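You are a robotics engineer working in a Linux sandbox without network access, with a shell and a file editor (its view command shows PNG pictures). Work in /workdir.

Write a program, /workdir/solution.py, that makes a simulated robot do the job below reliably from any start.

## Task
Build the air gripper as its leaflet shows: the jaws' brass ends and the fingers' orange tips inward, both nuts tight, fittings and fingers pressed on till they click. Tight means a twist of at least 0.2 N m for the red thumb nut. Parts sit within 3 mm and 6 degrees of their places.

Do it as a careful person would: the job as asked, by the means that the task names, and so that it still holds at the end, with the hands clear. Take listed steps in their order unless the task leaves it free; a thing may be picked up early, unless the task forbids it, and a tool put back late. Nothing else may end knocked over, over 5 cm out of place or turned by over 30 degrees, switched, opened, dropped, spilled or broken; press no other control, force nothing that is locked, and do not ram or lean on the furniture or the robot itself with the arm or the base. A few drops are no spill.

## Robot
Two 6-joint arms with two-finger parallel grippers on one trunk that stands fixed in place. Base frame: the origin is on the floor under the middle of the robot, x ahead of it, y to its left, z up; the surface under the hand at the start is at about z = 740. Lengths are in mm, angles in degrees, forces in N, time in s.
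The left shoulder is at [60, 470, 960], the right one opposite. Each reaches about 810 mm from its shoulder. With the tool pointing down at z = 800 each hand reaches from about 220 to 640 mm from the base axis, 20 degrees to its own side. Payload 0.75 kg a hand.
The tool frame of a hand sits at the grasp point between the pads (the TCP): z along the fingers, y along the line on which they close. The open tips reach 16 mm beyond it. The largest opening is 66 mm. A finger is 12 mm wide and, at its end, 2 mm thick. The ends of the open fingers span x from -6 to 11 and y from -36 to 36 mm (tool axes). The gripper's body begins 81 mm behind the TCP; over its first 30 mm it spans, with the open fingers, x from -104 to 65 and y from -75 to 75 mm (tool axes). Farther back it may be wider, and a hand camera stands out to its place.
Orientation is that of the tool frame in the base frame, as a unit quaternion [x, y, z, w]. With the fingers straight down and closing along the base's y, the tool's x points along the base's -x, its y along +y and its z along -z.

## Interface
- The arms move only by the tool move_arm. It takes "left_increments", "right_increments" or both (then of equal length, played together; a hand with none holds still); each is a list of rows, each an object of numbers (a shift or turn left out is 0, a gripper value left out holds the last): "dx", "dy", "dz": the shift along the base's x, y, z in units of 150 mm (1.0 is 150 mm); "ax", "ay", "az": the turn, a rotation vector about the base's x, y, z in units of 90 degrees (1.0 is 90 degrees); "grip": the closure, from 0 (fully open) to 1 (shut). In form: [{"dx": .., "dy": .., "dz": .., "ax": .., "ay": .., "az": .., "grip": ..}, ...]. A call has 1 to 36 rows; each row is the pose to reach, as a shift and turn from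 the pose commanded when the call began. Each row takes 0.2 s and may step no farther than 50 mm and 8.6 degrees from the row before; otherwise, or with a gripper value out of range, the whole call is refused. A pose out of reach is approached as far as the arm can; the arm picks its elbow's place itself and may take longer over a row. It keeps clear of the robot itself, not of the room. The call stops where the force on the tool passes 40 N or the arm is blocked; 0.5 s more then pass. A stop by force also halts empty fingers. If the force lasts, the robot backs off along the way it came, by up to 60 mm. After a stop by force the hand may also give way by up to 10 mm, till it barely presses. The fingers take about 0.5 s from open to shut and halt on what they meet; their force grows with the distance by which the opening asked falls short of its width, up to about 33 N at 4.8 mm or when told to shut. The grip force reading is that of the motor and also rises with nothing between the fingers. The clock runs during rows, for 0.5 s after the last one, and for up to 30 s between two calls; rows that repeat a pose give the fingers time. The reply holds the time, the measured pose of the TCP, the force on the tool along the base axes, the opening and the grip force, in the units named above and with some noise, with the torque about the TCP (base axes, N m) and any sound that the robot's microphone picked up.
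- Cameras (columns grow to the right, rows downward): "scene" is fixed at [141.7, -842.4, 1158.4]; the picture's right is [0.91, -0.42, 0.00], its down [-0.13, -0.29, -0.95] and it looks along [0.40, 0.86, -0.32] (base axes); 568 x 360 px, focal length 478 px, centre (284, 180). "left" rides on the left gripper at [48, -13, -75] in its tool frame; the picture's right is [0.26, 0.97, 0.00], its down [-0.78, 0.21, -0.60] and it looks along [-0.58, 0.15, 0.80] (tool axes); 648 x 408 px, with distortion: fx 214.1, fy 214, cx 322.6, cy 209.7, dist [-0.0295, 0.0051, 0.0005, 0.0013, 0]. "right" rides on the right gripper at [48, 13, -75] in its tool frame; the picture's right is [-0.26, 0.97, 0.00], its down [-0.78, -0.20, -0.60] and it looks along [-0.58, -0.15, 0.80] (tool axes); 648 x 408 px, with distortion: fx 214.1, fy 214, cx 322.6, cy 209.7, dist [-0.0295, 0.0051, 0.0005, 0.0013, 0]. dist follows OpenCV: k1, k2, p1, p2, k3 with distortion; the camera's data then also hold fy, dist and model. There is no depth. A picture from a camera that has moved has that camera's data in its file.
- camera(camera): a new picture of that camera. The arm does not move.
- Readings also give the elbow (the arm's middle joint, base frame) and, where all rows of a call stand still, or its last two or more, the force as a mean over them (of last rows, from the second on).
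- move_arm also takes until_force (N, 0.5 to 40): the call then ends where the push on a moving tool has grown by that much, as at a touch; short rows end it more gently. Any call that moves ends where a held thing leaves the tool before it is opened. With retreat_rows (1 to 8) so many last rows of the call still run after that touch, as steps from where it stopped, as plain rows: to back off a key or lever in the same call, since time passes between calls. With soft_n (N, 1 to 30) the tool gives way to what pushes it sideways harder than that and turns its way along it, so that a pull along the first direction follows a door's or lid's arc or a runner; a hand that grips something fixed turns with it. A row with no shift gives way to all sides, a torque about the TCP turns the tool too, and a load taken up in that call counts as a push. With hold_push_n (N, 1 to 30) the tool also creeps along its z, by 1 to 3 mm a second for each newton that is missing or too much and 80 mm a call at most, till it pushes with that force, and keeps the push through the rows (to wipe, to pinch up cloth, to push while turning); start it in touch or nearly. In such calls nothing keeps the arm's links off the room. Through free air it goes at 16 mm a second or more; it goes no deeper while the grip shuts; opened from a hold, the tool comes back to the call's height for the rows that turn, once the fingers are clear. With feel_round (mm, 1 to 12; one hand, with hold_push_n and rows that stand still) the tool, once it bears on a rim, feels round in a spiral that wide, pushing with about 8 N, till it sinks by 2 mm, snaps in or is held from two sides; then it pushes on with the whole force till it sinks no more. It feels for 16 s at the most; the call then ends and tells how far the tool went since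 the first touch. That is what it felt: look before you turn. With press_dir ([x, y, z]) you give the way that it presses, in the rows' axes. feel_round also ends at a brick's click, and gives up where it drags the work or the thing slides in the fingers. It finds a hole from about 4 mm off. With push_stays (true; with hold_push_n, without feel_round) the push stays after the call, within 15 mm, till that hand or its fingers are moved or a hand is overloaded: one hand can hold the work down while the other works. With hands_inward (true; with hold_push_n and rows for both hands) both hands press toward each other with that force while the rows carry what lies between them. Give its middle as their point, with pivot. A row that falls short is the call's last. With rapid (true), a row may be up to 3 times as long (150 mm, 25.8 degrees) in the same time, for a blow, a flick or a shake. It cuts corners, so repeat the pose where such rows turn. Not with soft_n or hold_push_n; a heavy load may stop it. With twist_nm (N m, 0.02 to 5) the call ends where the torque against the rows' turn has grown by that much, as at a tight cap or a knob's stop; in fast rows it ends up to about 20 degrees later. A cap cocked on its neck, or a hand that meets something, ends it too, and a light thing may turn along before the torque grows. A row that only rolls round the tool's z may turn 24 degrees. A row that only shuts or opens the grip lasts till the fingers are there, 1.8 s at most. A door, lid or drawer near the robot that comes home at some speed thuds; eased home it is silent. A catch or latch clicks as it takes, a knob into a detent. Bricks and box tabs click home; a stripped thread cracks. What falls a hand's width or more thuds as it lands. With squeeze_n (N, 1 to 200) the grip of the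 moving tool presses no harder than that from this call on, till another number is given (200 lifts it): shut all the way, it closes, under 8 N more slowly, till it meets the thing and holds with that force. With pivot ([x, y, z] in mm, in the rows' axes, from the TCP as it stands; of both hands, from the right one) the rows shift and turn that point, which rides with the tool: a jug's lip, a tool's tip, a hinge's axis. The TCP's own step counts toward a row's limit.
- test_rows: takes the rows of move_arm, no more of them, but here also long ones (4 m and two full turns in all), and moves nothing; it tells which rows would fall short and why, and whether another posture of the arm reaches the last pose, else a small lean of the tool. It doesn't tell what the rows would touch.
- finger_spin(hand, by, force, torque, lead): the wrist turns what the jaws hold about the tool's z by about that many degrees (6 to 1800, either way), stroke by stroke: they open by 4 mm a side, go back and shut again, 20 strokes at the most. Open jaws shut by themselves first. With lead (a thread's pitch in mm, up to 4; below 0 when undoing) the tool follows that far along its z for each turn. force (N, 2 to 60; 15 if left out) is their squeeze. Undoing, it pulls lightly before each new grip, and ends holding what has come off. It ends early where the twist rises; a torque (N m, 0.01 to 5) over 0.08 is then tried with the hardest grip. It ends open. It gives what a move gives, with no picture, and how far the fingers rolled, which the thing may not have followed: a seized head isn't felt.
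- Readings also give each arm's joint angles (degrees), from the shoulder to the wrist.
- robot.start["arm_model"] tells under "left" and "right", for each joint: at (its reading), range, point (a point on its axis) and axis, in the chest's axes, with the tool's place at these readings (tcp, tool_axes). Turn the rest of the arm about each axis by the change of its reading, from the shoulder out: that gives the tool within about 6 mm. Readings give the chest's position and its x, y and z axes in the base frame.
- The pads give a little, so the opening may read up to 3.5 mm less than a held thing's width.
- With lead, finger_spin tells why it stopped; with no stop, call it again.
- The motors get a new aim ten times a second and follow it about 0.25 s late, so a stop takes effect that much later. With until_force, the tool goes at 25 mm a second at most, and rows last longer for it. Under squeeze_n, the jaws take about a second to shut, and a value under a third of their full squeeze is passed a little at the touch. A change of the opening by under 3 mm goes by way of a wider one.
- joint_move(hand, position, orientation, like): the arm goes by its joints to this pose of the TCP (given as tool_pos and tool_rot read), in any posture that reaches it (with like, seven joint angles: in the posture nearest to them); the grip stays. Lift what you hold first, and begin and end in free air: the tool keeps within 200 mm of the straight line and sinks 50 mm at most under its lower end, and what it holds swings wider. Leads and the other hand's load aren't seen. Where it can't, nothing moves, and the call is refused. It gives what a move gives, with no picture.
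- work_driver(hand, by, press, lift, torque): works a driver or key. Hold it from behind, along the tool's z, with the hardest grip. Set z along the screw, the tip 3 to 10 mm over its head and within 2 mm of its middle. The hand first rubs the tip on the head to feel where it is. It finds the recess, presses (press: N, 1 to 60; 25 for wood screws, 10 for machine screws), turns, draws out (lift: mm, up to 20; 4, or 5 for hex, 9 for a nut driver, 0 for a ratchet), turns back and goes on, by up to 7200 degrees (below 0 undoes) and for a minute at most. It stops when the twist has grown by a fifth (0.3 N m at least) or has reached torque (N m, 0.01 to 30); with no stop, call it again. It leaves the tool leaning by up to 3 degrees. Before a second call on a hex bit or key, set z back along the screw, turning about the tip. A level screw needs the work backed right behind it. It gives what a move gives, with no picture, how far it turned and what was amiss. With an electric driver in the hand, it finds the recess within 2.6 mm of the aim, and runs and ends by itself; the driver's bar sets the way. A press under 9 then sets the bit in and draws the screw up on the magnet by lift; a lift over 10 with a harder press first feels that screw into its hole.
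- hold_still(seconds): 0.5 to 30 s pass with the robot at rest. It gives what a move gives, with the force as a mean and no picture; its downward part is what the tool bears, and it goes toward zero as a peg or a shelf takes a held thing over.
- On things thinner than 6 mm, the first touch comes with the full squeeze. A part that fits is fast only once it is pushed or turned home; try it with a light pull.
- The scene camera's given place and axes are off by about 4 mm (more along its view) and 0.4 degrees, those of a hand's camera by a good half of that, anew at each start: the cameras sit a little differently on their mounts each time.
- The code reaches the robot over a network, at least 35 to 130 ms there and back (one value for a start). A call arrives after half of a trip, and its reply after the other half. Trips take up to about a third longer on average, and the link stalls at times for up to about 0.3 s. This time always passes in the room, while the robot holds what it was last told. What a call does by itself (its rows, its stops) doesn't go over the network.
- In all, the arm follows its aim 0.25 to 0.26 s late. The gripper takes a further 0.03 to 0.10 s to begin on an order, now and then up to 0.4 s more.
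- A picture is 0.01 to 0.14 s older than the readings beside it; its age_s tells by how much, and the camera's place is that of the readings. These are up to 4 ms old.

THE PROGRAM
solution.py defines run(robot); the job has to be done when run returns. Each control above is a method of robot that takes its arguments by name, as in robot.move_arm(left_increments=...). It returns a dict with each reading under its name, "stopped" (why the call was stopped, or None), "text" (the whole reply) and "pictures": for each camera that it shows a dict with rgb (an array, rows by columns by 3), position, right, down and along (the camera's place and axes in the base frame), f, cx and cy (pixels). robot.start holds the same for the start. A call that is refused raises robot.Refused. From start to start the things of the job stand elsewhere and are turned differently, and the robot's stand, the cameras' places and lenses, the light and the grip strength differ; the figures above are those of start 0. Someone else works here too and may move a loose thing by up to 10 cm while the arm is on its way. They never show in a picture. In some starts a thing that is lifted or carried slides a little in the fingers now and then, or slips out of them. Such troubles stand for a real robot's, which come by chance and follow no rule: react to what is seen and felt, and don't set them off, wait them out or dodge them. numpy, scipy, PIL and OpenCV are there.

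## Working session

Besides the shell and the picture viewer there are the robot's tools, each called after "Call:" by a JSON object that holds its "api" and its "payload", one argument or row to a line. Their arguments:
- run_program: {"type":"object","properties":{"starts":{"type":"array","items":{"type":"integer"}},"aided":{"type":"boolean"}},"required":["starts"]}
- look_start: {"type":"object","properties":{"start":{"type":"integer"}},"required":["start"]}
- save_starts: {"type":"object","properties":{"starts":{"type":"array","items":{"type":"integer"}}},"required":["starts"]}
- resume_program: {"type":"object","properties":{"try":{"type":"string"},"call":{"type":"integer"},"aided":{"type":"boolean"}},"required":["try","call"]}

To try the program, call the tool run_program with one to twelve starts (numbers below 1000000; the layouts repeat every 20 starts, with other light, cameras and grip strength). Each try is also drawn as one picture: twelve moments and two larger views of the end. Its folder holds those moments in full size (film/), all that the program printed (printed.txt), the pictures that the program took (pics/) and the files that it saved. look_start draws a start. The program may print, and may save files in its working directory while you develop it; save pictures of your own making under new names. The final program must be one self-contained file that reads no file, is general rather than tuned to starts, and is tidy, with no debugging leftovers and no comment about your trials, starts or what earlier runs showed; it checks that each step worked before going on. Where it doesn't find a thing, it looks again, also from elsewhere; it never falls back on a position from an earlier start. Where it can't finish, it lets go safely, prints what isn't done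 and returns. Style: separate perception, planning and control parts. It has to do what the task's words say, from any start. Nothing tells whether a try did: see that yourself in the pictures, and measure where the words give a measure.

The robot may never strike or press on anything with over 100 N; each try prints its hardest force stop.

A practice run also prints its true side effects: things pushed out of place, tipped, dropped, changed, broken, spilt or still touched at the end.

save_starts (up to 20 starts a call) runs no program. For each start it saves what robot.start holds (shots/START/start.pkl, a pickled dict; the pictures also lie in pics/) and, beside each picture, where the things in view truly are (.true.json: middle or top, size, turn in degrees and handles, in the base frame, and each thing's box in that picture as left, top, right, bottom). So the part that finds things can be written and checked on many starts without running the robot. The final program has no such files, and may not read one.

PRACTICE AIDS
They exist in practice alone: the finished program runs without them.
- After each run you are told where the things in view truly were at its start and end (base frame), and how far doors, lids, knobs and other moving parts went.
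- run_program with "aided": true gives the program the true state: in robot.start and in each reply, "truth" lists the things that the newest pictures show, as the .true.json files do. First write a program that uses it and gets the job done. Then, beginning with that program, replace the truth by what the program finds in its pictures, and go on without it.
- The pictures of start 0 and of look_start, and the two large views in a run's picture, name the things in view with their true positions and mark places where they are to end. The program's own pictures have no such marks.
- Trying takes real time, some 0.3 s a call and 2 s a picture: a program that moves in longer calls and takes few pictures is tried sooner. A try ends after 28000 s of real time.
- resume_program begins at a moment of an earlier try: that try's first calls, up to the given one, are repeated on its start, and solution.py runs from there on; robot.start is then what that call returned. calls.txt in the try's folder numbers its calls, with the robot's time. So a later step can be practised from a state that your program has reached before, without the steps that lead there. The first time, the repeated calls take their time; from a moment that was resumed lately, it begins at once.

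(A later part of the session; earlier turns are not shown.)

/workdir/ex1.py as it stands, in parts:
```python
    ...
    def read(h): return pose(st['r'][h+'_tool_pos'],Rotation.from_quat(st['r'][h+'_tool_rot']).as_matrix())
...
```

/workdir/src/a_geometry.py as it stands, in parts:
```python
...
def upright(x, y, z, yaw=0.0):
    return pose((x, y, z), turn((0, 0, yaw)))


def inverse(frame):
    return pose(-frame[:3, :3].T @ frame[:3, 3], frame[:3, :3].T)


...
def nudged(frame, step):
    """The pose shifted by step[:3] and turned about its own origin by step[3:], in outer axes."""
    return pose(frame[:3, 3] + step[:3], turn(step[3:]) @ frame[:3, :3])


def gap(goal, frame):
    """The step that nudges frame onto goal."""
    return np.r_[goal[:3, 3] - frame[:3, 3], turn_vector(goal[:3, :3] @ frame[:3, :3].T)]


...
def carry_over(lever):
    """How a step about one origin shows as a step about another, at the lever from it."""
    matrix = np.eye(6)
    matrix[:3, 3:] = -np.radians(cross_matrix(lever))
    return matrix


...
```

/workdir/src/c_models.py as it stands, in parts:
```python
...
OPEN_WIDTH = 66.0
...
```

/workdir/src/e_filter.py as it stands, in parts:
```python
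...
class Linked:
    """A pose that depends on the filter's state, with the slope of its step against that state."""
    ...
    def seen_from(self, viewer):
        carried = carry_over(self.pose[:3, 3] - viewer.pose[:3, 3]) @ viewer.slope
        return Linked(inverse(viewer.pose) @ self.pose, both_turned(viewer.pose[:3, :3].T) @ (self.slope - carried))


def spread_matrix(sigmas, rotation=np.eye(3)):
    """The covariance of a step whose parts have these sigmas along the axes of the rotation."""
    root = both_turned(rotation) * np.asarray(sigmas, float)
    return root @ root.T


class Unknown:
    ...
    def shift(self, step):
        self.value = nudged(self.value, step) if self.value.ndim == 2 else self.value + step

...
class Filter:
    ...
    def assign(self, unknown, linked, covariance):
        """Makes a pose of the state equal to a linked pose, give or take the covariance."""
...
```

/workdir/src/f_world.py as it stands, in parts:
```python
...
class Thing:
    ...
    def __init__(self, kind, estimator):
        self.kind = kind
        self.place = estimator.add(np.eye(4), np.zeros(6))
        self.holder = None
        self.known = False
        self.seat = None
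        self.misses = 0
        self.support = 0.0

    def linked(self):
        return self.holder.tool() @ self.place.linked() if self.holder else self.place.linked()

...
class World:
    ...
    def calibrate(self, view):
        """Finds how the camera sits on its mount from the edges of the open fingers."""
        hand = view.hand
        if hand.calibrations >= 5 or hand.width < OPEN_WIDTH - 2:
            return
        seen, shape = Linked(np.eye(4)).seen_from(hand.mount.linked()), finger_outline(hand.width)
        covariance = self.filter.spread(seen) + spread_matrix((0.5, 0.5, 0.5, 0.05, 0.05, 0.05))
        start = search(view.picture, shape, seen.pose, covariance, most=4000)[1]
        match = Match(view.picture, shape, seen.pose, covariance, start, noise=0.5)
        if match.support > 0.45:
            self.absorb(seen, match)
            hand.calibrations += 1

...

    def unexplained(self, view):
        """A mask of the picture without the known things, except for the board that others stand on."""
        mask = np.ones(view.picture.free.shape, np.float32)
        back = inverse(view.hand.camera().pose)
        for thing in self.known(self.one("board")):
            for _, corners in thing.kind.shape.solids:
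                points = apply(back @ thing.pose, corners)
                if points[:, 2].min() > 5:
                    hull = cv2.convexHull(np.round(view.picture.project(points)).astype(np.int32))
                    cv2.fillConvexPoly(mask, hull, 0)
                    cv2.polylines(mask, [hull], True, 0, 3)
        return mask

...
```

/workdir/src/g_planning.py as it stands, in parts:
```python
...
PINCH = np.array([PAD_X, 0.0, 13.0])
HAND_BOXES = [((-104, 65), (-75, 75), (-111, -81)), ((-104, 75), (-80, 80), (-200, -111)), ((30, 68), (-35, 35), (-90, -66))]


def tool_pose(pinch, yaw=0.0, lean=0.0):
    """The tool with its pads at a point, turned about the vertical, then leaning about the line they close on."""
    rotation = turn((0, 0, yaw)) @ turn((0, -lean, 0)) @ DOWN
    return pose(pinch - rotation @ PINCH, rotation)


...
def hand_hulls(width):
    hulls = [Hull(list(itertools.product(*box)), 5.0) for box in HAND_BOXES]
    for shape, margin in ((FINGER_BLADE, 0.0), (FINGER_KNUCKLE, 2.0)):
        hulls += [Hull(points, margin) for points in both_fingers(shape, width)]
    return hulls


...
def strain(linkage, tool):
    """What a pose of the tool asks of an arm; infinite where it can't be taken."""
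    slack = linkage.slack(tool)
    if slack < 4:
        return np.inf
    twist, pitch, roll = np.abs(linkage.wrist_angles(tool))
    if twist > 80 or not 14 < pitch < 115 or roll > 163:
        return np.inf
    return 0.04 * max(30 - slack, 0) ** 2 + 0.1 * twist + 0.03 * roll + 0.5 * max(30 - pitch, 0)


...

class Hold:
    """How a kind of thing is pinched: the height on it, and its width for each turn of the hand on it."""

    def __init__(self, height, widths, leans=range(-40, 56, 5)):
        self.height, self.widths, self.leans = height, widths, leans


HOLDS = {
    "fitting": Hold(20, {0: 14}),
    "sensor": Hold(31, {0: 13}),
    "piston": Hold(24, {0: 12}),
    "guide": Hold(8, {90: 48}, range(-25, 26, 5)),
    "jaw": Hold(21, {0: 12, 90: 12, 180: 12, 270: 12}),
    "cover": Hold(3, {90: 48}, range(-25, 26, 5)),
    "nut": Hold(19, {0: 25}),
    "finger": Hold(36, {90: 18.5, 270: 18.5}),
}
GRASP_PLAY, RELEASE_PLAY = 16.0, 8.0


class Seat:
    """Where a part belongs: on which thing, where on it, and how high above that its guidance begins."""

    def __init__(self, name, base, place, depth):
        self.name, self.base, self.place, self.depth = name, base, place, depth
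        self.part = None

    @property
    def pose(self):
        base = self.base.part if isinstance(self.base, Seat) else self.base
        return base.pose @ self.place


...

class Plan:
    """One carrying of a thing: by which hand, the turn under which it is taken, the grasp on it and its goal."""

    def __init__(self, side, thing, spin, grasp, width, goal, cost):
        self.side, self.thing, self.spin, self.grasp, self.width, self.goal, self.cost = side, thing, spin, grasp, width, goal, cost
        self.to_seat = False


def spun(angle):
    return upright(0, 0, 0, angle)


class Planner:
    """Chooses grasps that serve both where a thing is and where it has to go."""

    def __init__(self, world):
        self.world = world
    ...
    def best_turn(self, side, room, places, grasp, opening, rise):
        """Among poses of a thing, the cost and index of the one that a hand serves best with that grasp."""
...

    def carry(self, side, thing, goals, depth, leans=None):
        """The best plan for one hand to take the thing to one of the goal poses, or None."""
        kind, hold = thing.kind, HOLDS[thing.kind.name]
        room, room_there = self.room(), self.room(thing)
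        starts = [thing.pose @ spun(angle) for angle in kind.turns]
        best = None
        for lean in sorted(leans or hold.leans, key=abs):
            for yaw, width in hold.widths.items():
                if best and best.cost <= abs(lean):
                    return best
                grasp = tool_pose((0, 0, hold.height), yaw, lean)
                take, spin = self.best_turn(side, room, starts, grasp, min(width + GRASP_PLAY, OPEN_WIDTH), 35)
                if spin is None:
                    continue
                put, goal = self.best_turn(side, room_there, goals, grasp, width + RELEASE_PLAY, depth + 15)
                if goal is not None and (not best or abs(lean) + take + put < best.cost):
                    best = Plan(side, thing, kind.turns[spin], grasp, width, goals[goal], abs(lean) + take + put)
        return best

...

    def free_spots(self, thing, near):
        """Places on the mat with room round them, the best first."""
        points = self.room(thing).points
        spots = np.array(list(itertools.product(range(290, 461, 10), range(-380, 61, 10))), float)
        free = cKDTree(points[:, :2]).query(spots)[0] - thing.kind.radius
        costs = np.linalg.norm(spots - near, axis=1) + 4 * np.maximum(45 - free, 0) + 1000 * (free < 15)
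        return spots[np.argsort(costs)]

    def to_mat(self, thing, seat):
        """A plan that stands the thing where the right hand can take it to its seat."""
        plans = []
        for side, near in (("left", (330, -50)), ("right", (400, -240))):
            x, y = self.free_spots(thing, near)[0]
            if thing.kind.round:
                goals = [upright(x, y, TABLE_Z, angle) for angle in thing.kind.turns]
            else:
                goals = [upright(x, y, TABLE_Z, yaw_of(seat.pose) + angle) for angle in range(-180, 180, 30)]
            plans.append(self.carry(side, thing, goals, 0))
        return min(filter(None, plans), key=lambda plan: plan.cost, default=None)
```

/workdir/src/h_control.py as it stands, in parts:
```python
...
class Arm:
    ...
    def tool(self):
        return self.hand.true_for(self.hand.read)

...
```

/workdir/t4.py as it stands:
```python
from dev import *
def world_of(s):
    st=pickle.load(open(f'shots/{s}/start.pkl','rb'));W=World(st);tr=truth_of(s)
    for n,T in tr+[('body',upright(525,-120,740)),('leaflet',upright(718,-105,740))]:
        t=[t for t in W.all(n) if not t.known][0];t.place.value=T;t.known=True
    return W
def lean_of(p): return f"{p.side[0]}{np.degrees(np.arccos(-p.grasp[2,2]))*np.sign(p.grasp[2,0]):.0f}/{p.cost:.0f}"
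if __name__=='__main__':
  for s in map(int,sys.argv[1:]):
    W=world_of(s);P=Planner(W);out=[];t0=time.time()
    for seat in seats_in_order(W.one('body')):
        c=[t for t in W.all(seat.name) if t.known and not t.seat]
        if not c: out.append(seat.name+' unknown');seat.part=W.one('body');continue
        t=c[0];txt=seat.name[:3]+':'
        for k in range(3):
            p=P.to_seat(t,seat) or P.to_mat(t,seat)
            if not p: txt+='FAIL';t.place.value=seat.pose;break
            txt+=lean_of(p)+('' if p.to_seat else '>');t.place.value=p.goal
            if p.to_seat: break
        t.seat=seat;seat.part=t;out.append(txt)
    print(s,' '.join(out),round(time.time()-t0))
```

View /workdir/v/a.png

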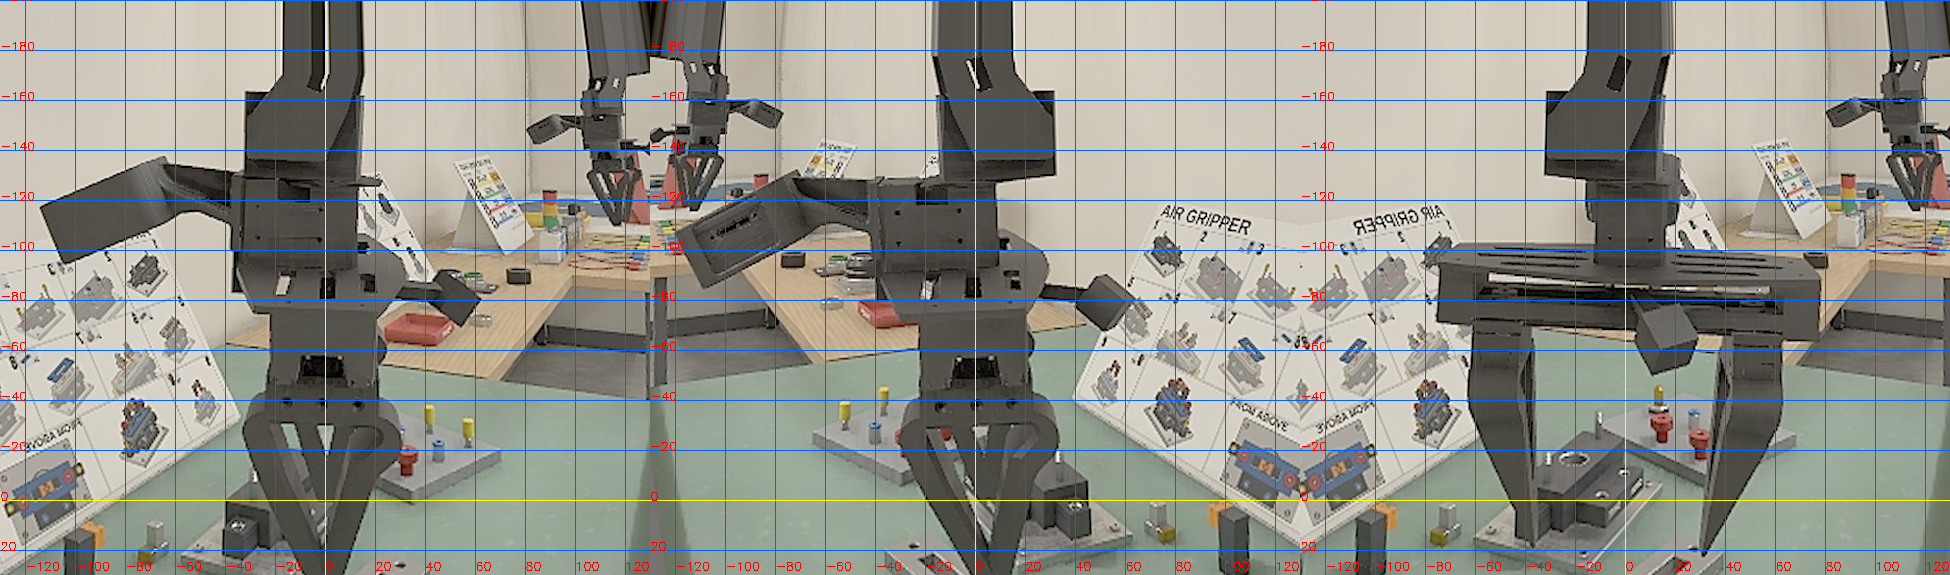

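```bash
cd /workdir && python3 - <<'E'
s=open('src/g_planning.py').read()
s=s.replace('''HAND_BOXES = [((-104, 65), (-75, 75), (-111, -81)), ((-104, 75), (-80, 80), (-200, -111)), ((30, 68), (-35, 35), (-90, -66))]
''','''HAND_BOXES = {
    "rail": ((-27, 27), (-76, 76), (-112, -80)),
    "camera": ((25, 65), (-27, 27), (-93, -67)),
    "bracket": ((-112, -27), (-28, 28), (-137, -90)),
    "wrist": ((-38, 38), (-38, 38), (-200, -112)),
}
''').replace("for box in HAND_BOXES]","for box in HAND_BOXES.values()]")
a=s.index('class Hold:');b=s.index('class Seat:')
s=s[:a]+'''class Hold:
    """A way to pinch a thing: the point on it, the turn of the hand about its z and its width there."""

    def __init__(self, point, yaw, width, for_seat=True):
        self.point, self.yaw, self.width, self.for_seat = np.array(point, float), yaw, width, for_seat


HOLDS = {
    "fitting": [Hold((0, 0, 20), 0, 14)],
    "sensor": [Hold((0, 0, 31), 0, 13)],
    "piston": [Hold((0, 0, 25), 0, 12)],
    "guide": [Hold((0, 0, 8), 90, 48)],
    "jaw": [Hold((0, 0, 21), yaw, 12) for yaw in (0, 90, 180, 270)],
    "cover": [Hold((0, 0, 3), 90, 48)],
    "nut": [Hold((0, 0, 19), 0, 25)],
    "finger": [*(Hold((0, 0, 36), yaw, 18.5) for yaw in (90, 270)),
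               *(Hold((0, 5.6, 42), yaw, 30, for_seat=False) for yaw in (0, 180))],
}
GRASP_PLAY, RELEASE_PLAY = 16.0, 8.0


'''+s[b:]
a=s.index('class Plan:');b=s.index('def spun(')
s=s[:a]+'''class Plan:
    """One carrying of a thing: by which hand, held how, taken under which of its turns, and to what pose."""

    def __init__(self, side, thing, hold, lean, spin, goal, cost):
        self.side, self.thing, self.hold, self.lean = side, thing, hold, lean
        self.spin, self.goal, self.cost = spin, goal, cost
        self.grasp = tool_pose(hold.point, hold.yaw, lean)
        self.to_seat = False

    @property
    def take(self):
        """The tool's pose at the thing, as it is known now."""
        return self.thing.pose @ spun(self.spin) @ self.grasp


'''+s[b:]
a=s.index('    def carry(');b=s.index('    def free_spots(')
s=s[:a]+'''    def carry(self, side, thing, goals, depth, holds, leans):
        """The best plan for one hand to take the thing to one of the goal poses, or None."""
        room, room_there = self.room(), self.room(thing)
        starts = [thing.pose @ spun(angle) for angle in thing.kind.turns]
        best = None
        for lean, hold in itertools.product(sorted(leans, key=abs), holds):
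            if best and best.cost <= abs(lean):
                break
            grasp = tool_pose(hold.point, hold.yaw, lean)
            take, spin = self.best_turn(side, room, starts, grasp, min(hold.width + GRASP_PLAY, OPEN_WIDTH), 35)
            if spin is None:
                continue
            put, goal = self.best_turn(side, room_there, goals, grasp, hold.width + RELEASE_PLAY, depth + 15)
            if goal is not None and (not best or abs(lean) + take + put < best.cost):
                best = Plan(side, thing, hold, lean, thing.kind.turns[spin], goals[goal], abs(lean) + take + put)
        return best

    def to_seat(self, thing, seat):
        goals = [seat.pose @ spun(angle) for angle in thing.kind.turns]
        holds = [hold for hold in HOLDS[seat.name] if hold.for_seat]
        leans = range(-8, 9) if seat.name == "nut" else range(-24, 25, 4)
        plan = self.carry("right", thing, goals, seat.depth, holds, leans)
        if plan:
            plan.to_seat = True
        return plan

'''+s[b:]
s=s.replace("plans.append(self.carry(side, thing, goals, 0))","plans.append(self.carry(side, thing, goals, 0, HOLDS[seat.name], range(-40, 61, 5)))")
s=s.replace("+ 0.03 * roll +","+ 0.05 * roll + 0.3 * max(roll - 110, 0) +")
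s+='''
    def next_move(self, thing, seat):
        """Straight to the seat where that is easy, else by way of the mat."""
        direct = self.to_seat(thing, seat)
        if direct and (direct.cost < EASY_COST or thing.staged):
            return direct
        return self.to_mat(thing, seat) or direct
'''
s=s.replace("GRASP_PLAY, RELEASE_PLAY = 16.0, 8.0\n","GRASP_PLAY, RELEASE_PLAY = 16.0, 8.0\nEASY_COST = 40.0\n")
open('src/g_planning.py','w').write(s)
s=open('src/f_world.py').read()
s=s.replace("        self.seat = None\n","        self.seat = None\n        self.staged = False\n")
s=s.replace("        if hand.calibrations >= 5 or hand.width < OPEN_WIDTH - 2:","        if hand.calibrations >= 6 or hand.width < 25 or any(thing.holder is hand for thing in self.things):")
s=s.replace('''    def unexplained(self, view):''','''    def take_up(self, thing, hand, spin, point, grasp):
        """The pads have closed on a point of the thing: they centre it and square it to themselves."""
        ideal = inverse(grasp) @ pose(point)
        pinch = (thing.linked() @ Linked(upright(0, 0, 0, spin) @ pose(point))).seen_from(hand.tool())
        kept = np.array([1.0, 0, 1, 0, 1, 0])
        pinch = Linked(nudged(ideal, kept * gap(pinch.pose, ideal)), kept[:, None] * pinch.slope)
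        held = pinch @ Linked(pose(-point))
        carry = carry_over(held.pose[:3, 3] - pinch.pose[:3, 3])
        self.filter.assign(thing.place, held, carry @ spread_matrix((0.4, 0.4, 0.5, 1.5, 1.5, 1.0)) @ carry.T)
        thing.holder, thing.misses = hand, 0

    def put_down(self, thing, place, shift, tilt=0.05):
        """The thing has been let go and should rest at the pose, give or take a level shift."""
        swivel = 0.0 if thing.kind.round else 30 * shift / thing.kind.radius
        thing.holder, thing.misses = None, 0
        self.filter.assign(thing.place, Linked(place), spread_matrix((shift, shift, 0.2, tilt, tilt, swivel)))

    def unexplained(self, view):''')
open('src/f_world.py','w').write(s)
s=open('t4.py').read()
s=s.replace('p=P.to_seat(t,seat) or P.to_mat(t,seat)','p=P.next_move(t,seat);t.staged=True').replace('''{np.degrees(np.arccos(-p.grasp[2,2]))*np.sign(p.grasp[2,0]):.0f}''','{p.lean}')
open('t4.py','w').write(s)
E
(python3 t4.py 0 1 2 3 4 5 6 7 8 9 > /tmp/o1 2>&1 &  python3 t4.py 10 11 12 13 14 15 16 17 18 19 >/tmp/o2 2>&1; wait); cat /tmp/o1 /tmp/o2 | sed 's/l-\?[0-9]*\/[0-9]*>/L>/g' | cut -c1-230
```

```text
0 fit:r20/31 fit:L>r0/1 sen:L>r16/35 sen:L>r0/7 pis:L>r0/14 gui:r0/10 jaw:r8/22 jaw:r0/2 cov:r0/15 nut:L>r8/24 nut:L>r0/0 fin:r10/12>r12/24 fin:r0/32 8
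1 fit:r24/32 fit:L>r0/1 sen:L>r16/35 sen:L>r0/7 pis:L>r0/15 gui:r0/11 jaw:r-20/59>r-8/24 jaw:r0/2 cov:r0/15 nut:r8/28 nut:L>r0/0 fin:r25/39>r-12/25 fin:FAIL 7
2 fit:r8/10 fit:r20/30 sen:r20/34 sen:L>r0/7 pis:L>r0/14 gui:r0/9 jaw:r24/40 jaw:r0/4 cov:r0/14 nut:r8/24 nut:L>r0/0 fin:r0/4>r-8/24 fin:r0/8 6
3 fit:r24/33 fit:L>r0/1 sen:L>r16/35 sen:L>r0/7 pis:L>r4/15 gui:r0/10 jaw:r30/51>r8/16 jaw:r4/10 cov:r4/15 nut:r8/29 nut:L>r0/0 fin:r15/30>r12/24 fin:r15/20>r0/8 8
4 fit:r0/2 fit:r8/11 sen:r20/35 sen:r12/27 pis:L>r0/14 gui:r0/11 jaw:r8/13 jaw:r4/8 cov:r0/14 nut:r8/24 nut:r5/6 fin:r-40/68>r12/22 fin:r0/7 7
5 fit:L>r0/1 fit:L>r0/1 sen:L>r16/35 sen:L>r0/7 pis:L>r0/14 gui:r0/9 jaw:r8/12 jaw:r0/4 cov:r0/14 nut:L>r8/24 nut:L>r0/0 fin:r20/35>r12/24 fin:r20/32>r0/8 8
6 fit:r16/20 fit:L>r0/1 sen:L>r16/35 sen:L>r0/7 pis:L>r0/15 gui:r0/11 jaw:r24/35 jaw:r8/15 cov:r4/13 nut:r8/24 nut:L>r0/0 fin:r20/30>r12/24 fin:r-4/39 9
7 fit:r24/32 fit:L>r0/1 sen:L>r16/35 sen:L>r0/7 pis:L>r0/15 gui:r0/10 jaw:r12/26 jaw:r25/49>r0/6 cov:r0/15 nut:L>r8/24 nut:L>r0/0 fin:r25/45>r-12/25 fin:r25/38>r0/5 10
8 fit:r16/23 fit:r20/26 sen:L>r16/35 sen:L>r0/7 pis:L>r0/15 gui:r0/10 jaw:r8/13 jaw:r0/3 cov:r4/13 nut:r8/24 nut:r6/7 fin:r-4/33 fin:r15/28>r0/8 8
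9 fit:L>r0/1 fit:L>r0/1 sen:L>r16/35 sen:L>r0/7 pis:L>r0/15 gui:r0/11 jaw:r30/55>r8/16 jaw:r0/2 cov:r0/15 nut:L>r8/24 nut:L>r0/0 fin:FAIL fin:r0/9 10
10 fit:r8/13 fit:r20/25 sen:L>r16/36 sen:L>r0/7 pis:L>r0/15 gui:r0/10 jaw:r8/12 jaw:r0/2 cov:r0/13 nut:r8/24 nut:r6/7 fin:r30/49>r12/20 fin:r10/13>r0/8 9
11 fit:L>r0/1 fit:L>r0/1 sen:L>r16/35 sen:L>r0/7 pis:L>r0/15 gui:r0/10 jaw:r12/22 jaw:r0/3 cov:r0/14 nut:L>r8/24 nut:L>r0/0 fin:r8/30 fin:r0/13 7
12 fit:L>r0/1 fit:L>r0/1 sen:L>r16/35 sen:L>r0/7 pis:L>r0/15 gui:r0/11 jaw:r8/12 jaw:r0/4 cov:r0/15 nut:L>r8/24 nut:L>r0/0 fin:r10/11>r12/24 fin:r0/8 9
13 fit:r12/15 fit:r24/33 sen:L>r16/35 sen:L>r0/7 pis:L>r0/15 gui:r0/9 jaw:r8/13 jaw:r0/3 cov:r4/15 nut:r8/24 nut:L>r0/0 fin:r15/31>r12/24 fin:r15/19>r0/8 8
14 fit:r24/31 fit:L>r0/1 sen:L>r16/35 sen:L>r0/7 pis:L>r0/15 gui:r0/8 jaw:r-30/50>r-8/24 jaw:r0/7 cov:r4/13 nut:L>r8/24 nut:L>r0/0 fin:r15/21>r12/24 fin:r0/10 11
15 fit:r24/31 fit:L>r0/1 sen:L>r16/35 sen:L>r0/7 pis:L>r0/14 gui:r0/11 jaw:r8/13 jaw:r0/7 cov:r0/14 nut:r8/28 nut:L>r0/0 fin:r15/38>r12/24 fin:r0/8 8
16 fit:L>r0/1 fit:L>r0/1 sen:L>r16/35 sen:L>r0/7 pis:L>r0/15 gui:r0/10 jaw:r25/46>r8/19 jaw:r4/7 cov:r4/14 nut:L>r8/24 nut:L>r0/0 fin:r10/12>r12/24 fin:r0/7 8
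17 fit:r24/37 fit:L>r0/1 sen:L>r16/35 sen:L>r0/7 pis:L>r0/15 gui:r0/11 jaw:r16/29 jaw:r4/7 cov:r4/15 nut:L>r8/24 nut:L>r0/0 fin:r-25/37>r12/21 fin:r15/24>r0/8 9
18 fit:r8/10 fit:r20/27 sen:r20/34 sen:L>r0/7 pis:L>r0/14 gui:r0/9 jaw:r8/12 jaw:r0/2 cov:r0/15 nut:r8/24 nut:r8/18 fin:r15/25>r-8/24 fin:r25/39>r0/5 8
19 fit:L>r0/1 fit:L>r0/1 sen:L>r16/35 sen:L>r0/7 pis:L>r0/14 gui:r0/11 jaw:r4/23 jaw:FAIL cov:r0/15 nut:L>r8/24 nut:L>r0/0 fin:r12/23 fin:r0/7 9
```

```bash
cd /workdir && ls -la . src runs && wc -l src/*.py
```

```text
.:
total 176
drwxr-xr-x  9 agent agent  4096 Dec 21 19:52 .
drwxr-xr-x 22 root  root   4096 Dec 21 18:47 ..
-rw-r--r--  1 agent agent  5144 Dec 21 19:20 cams3.pkl
-rw-r--r--  1 agent agent  2815 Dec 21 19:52 dev.py
-rw-r--r--  1 agent agent  1189 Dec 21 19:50 devtail.py
-rw-r--r--  1 agent agent  2739 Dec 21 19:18 dims1.py
-rw-r--r--  1 agent agent  2152 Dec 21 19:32 ex1.py
-rw-r--r--  1 agent agent   739 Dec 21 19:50 ex2.py
-rw-r--r--  1 agent agent  1638 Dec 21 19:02 ex_base.py
-rw-r--r--  1 agent agent   965 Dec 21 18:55 mont.py
drwxr-xr-x  3 agent agent  4096 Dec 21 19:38 old
drwxr-xr-x  2 agent agent  4096 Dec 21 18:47 pics
drwxr-xr-x 17 agent agent  4096 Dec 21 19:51 runs
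drwxr-xr-x 22 agent agent  4096 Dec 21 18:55 shots
-rw-r--r--  1 agent agent 71768 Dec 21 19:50 solution.py
drwxr-xr-x  2 agent agent  4096 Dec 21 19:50 src
-rw-r--r--  1 agent agent  1294 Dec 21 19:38 st3.py
drwxr-xr-x  3 agent agent  4096 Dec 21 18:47 start0
-rw-r--r--  1 agent agent  1350 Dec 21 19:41 t1.py
-rw-r--r--  1 agent agent  1090 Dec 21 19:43 t2.py
-rw-r--r--  1 agent agent   893 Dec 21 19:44 t3.py
-rw-r--r--  1 agent agent  1043 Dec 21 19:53 t4.py
-rw-r--r--  1 agent agent   413 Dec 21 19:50 t5.py
-rw-r--r--  1 agent agent  1027 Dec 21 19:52 t6.py
drwxr-xr-x  2 agent agent  4096 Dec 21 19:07 v

runs:
total 68
drwxr-xr-x 17 agent agent 4096 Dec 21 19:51 .
drwxr-xr-x  9 agent agent 4096 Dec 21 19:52 ..
drwxr-xr-x  4 agent agent 4096 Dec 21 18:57 002_start0
drwxr-xr-x  4 agent agent 4096 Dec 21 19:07 003_start0
drwxr-xr-x  4 agent agent 4096 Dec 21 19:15 004_start1
drwxr-xr-x  4 agent agent 4096 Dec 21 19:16 004_start10
drwxr-xr-x  4 agent agent 4096 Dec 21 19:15 004_start2
drwxr-xr-x  4 agent agent 4096 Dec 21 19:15 004_start3
drwxr-xr-x  4 agent agent 4096 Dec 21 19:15 004_start4
drwxr-xr-x  4 agent agent 4096 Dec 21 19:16 004_start5
drwxr-xr-x  4 agent agent 4096 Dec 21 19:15 004_start6
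drwxr-xr-x  4 agent agent 4096 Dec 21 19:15 004_start7
drwxr-xr-x  4 agent agent 4096 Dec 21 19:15 004_start8
drwxr-xr-x  4 agent agent 4096 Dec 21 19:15 004_start9
drwxr-xr-x  4 agent agent 4096 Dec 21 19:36 005_start0
drwxr-xr-x  4 agent agent 4096 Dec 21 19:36 005_start1
drwxr-xr-x  4 agent agent 4096 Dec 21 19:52 006_start0

src:
total 96
drwxr-xr-x 2 agent agent  4096 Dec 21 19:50 .
drwxr-xr-x 9 agent agent  4096 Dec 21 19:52 ..
-rw-r--r-- 1 agent agent  5422 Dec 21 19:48 a_geometry.py
-rw-r--r-- 1 agent agent  6061 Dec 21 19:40 b_shapes.py
-rw-r--r-- 1 agent agent  8417 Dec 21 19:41 c_models.py
-rw-r--r-- 1 agent agent 13829 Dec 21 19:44 d_vision.py
-rw-r--r-- 1 agent agent  5452 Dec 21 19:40 e_filter.py
-rw-r--r-- 1 agent agent 15008 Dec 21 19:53 f_world.py
-rw-r--r-- 1 agent agent 13604 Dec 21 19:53 g_planning.py
-rw-r--r-- 1 agent agent  4062 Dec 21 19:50 h_control.py
  159 src/a_geometry.py
  133 src/b_shapes.py
  167 src/c_models.py
  255 src/d_vision.py
  135 src/e_filter.py
  294 src/f_world.py
  285 src/g_planning.py
   96 src/h_control.py
 1524 total
```

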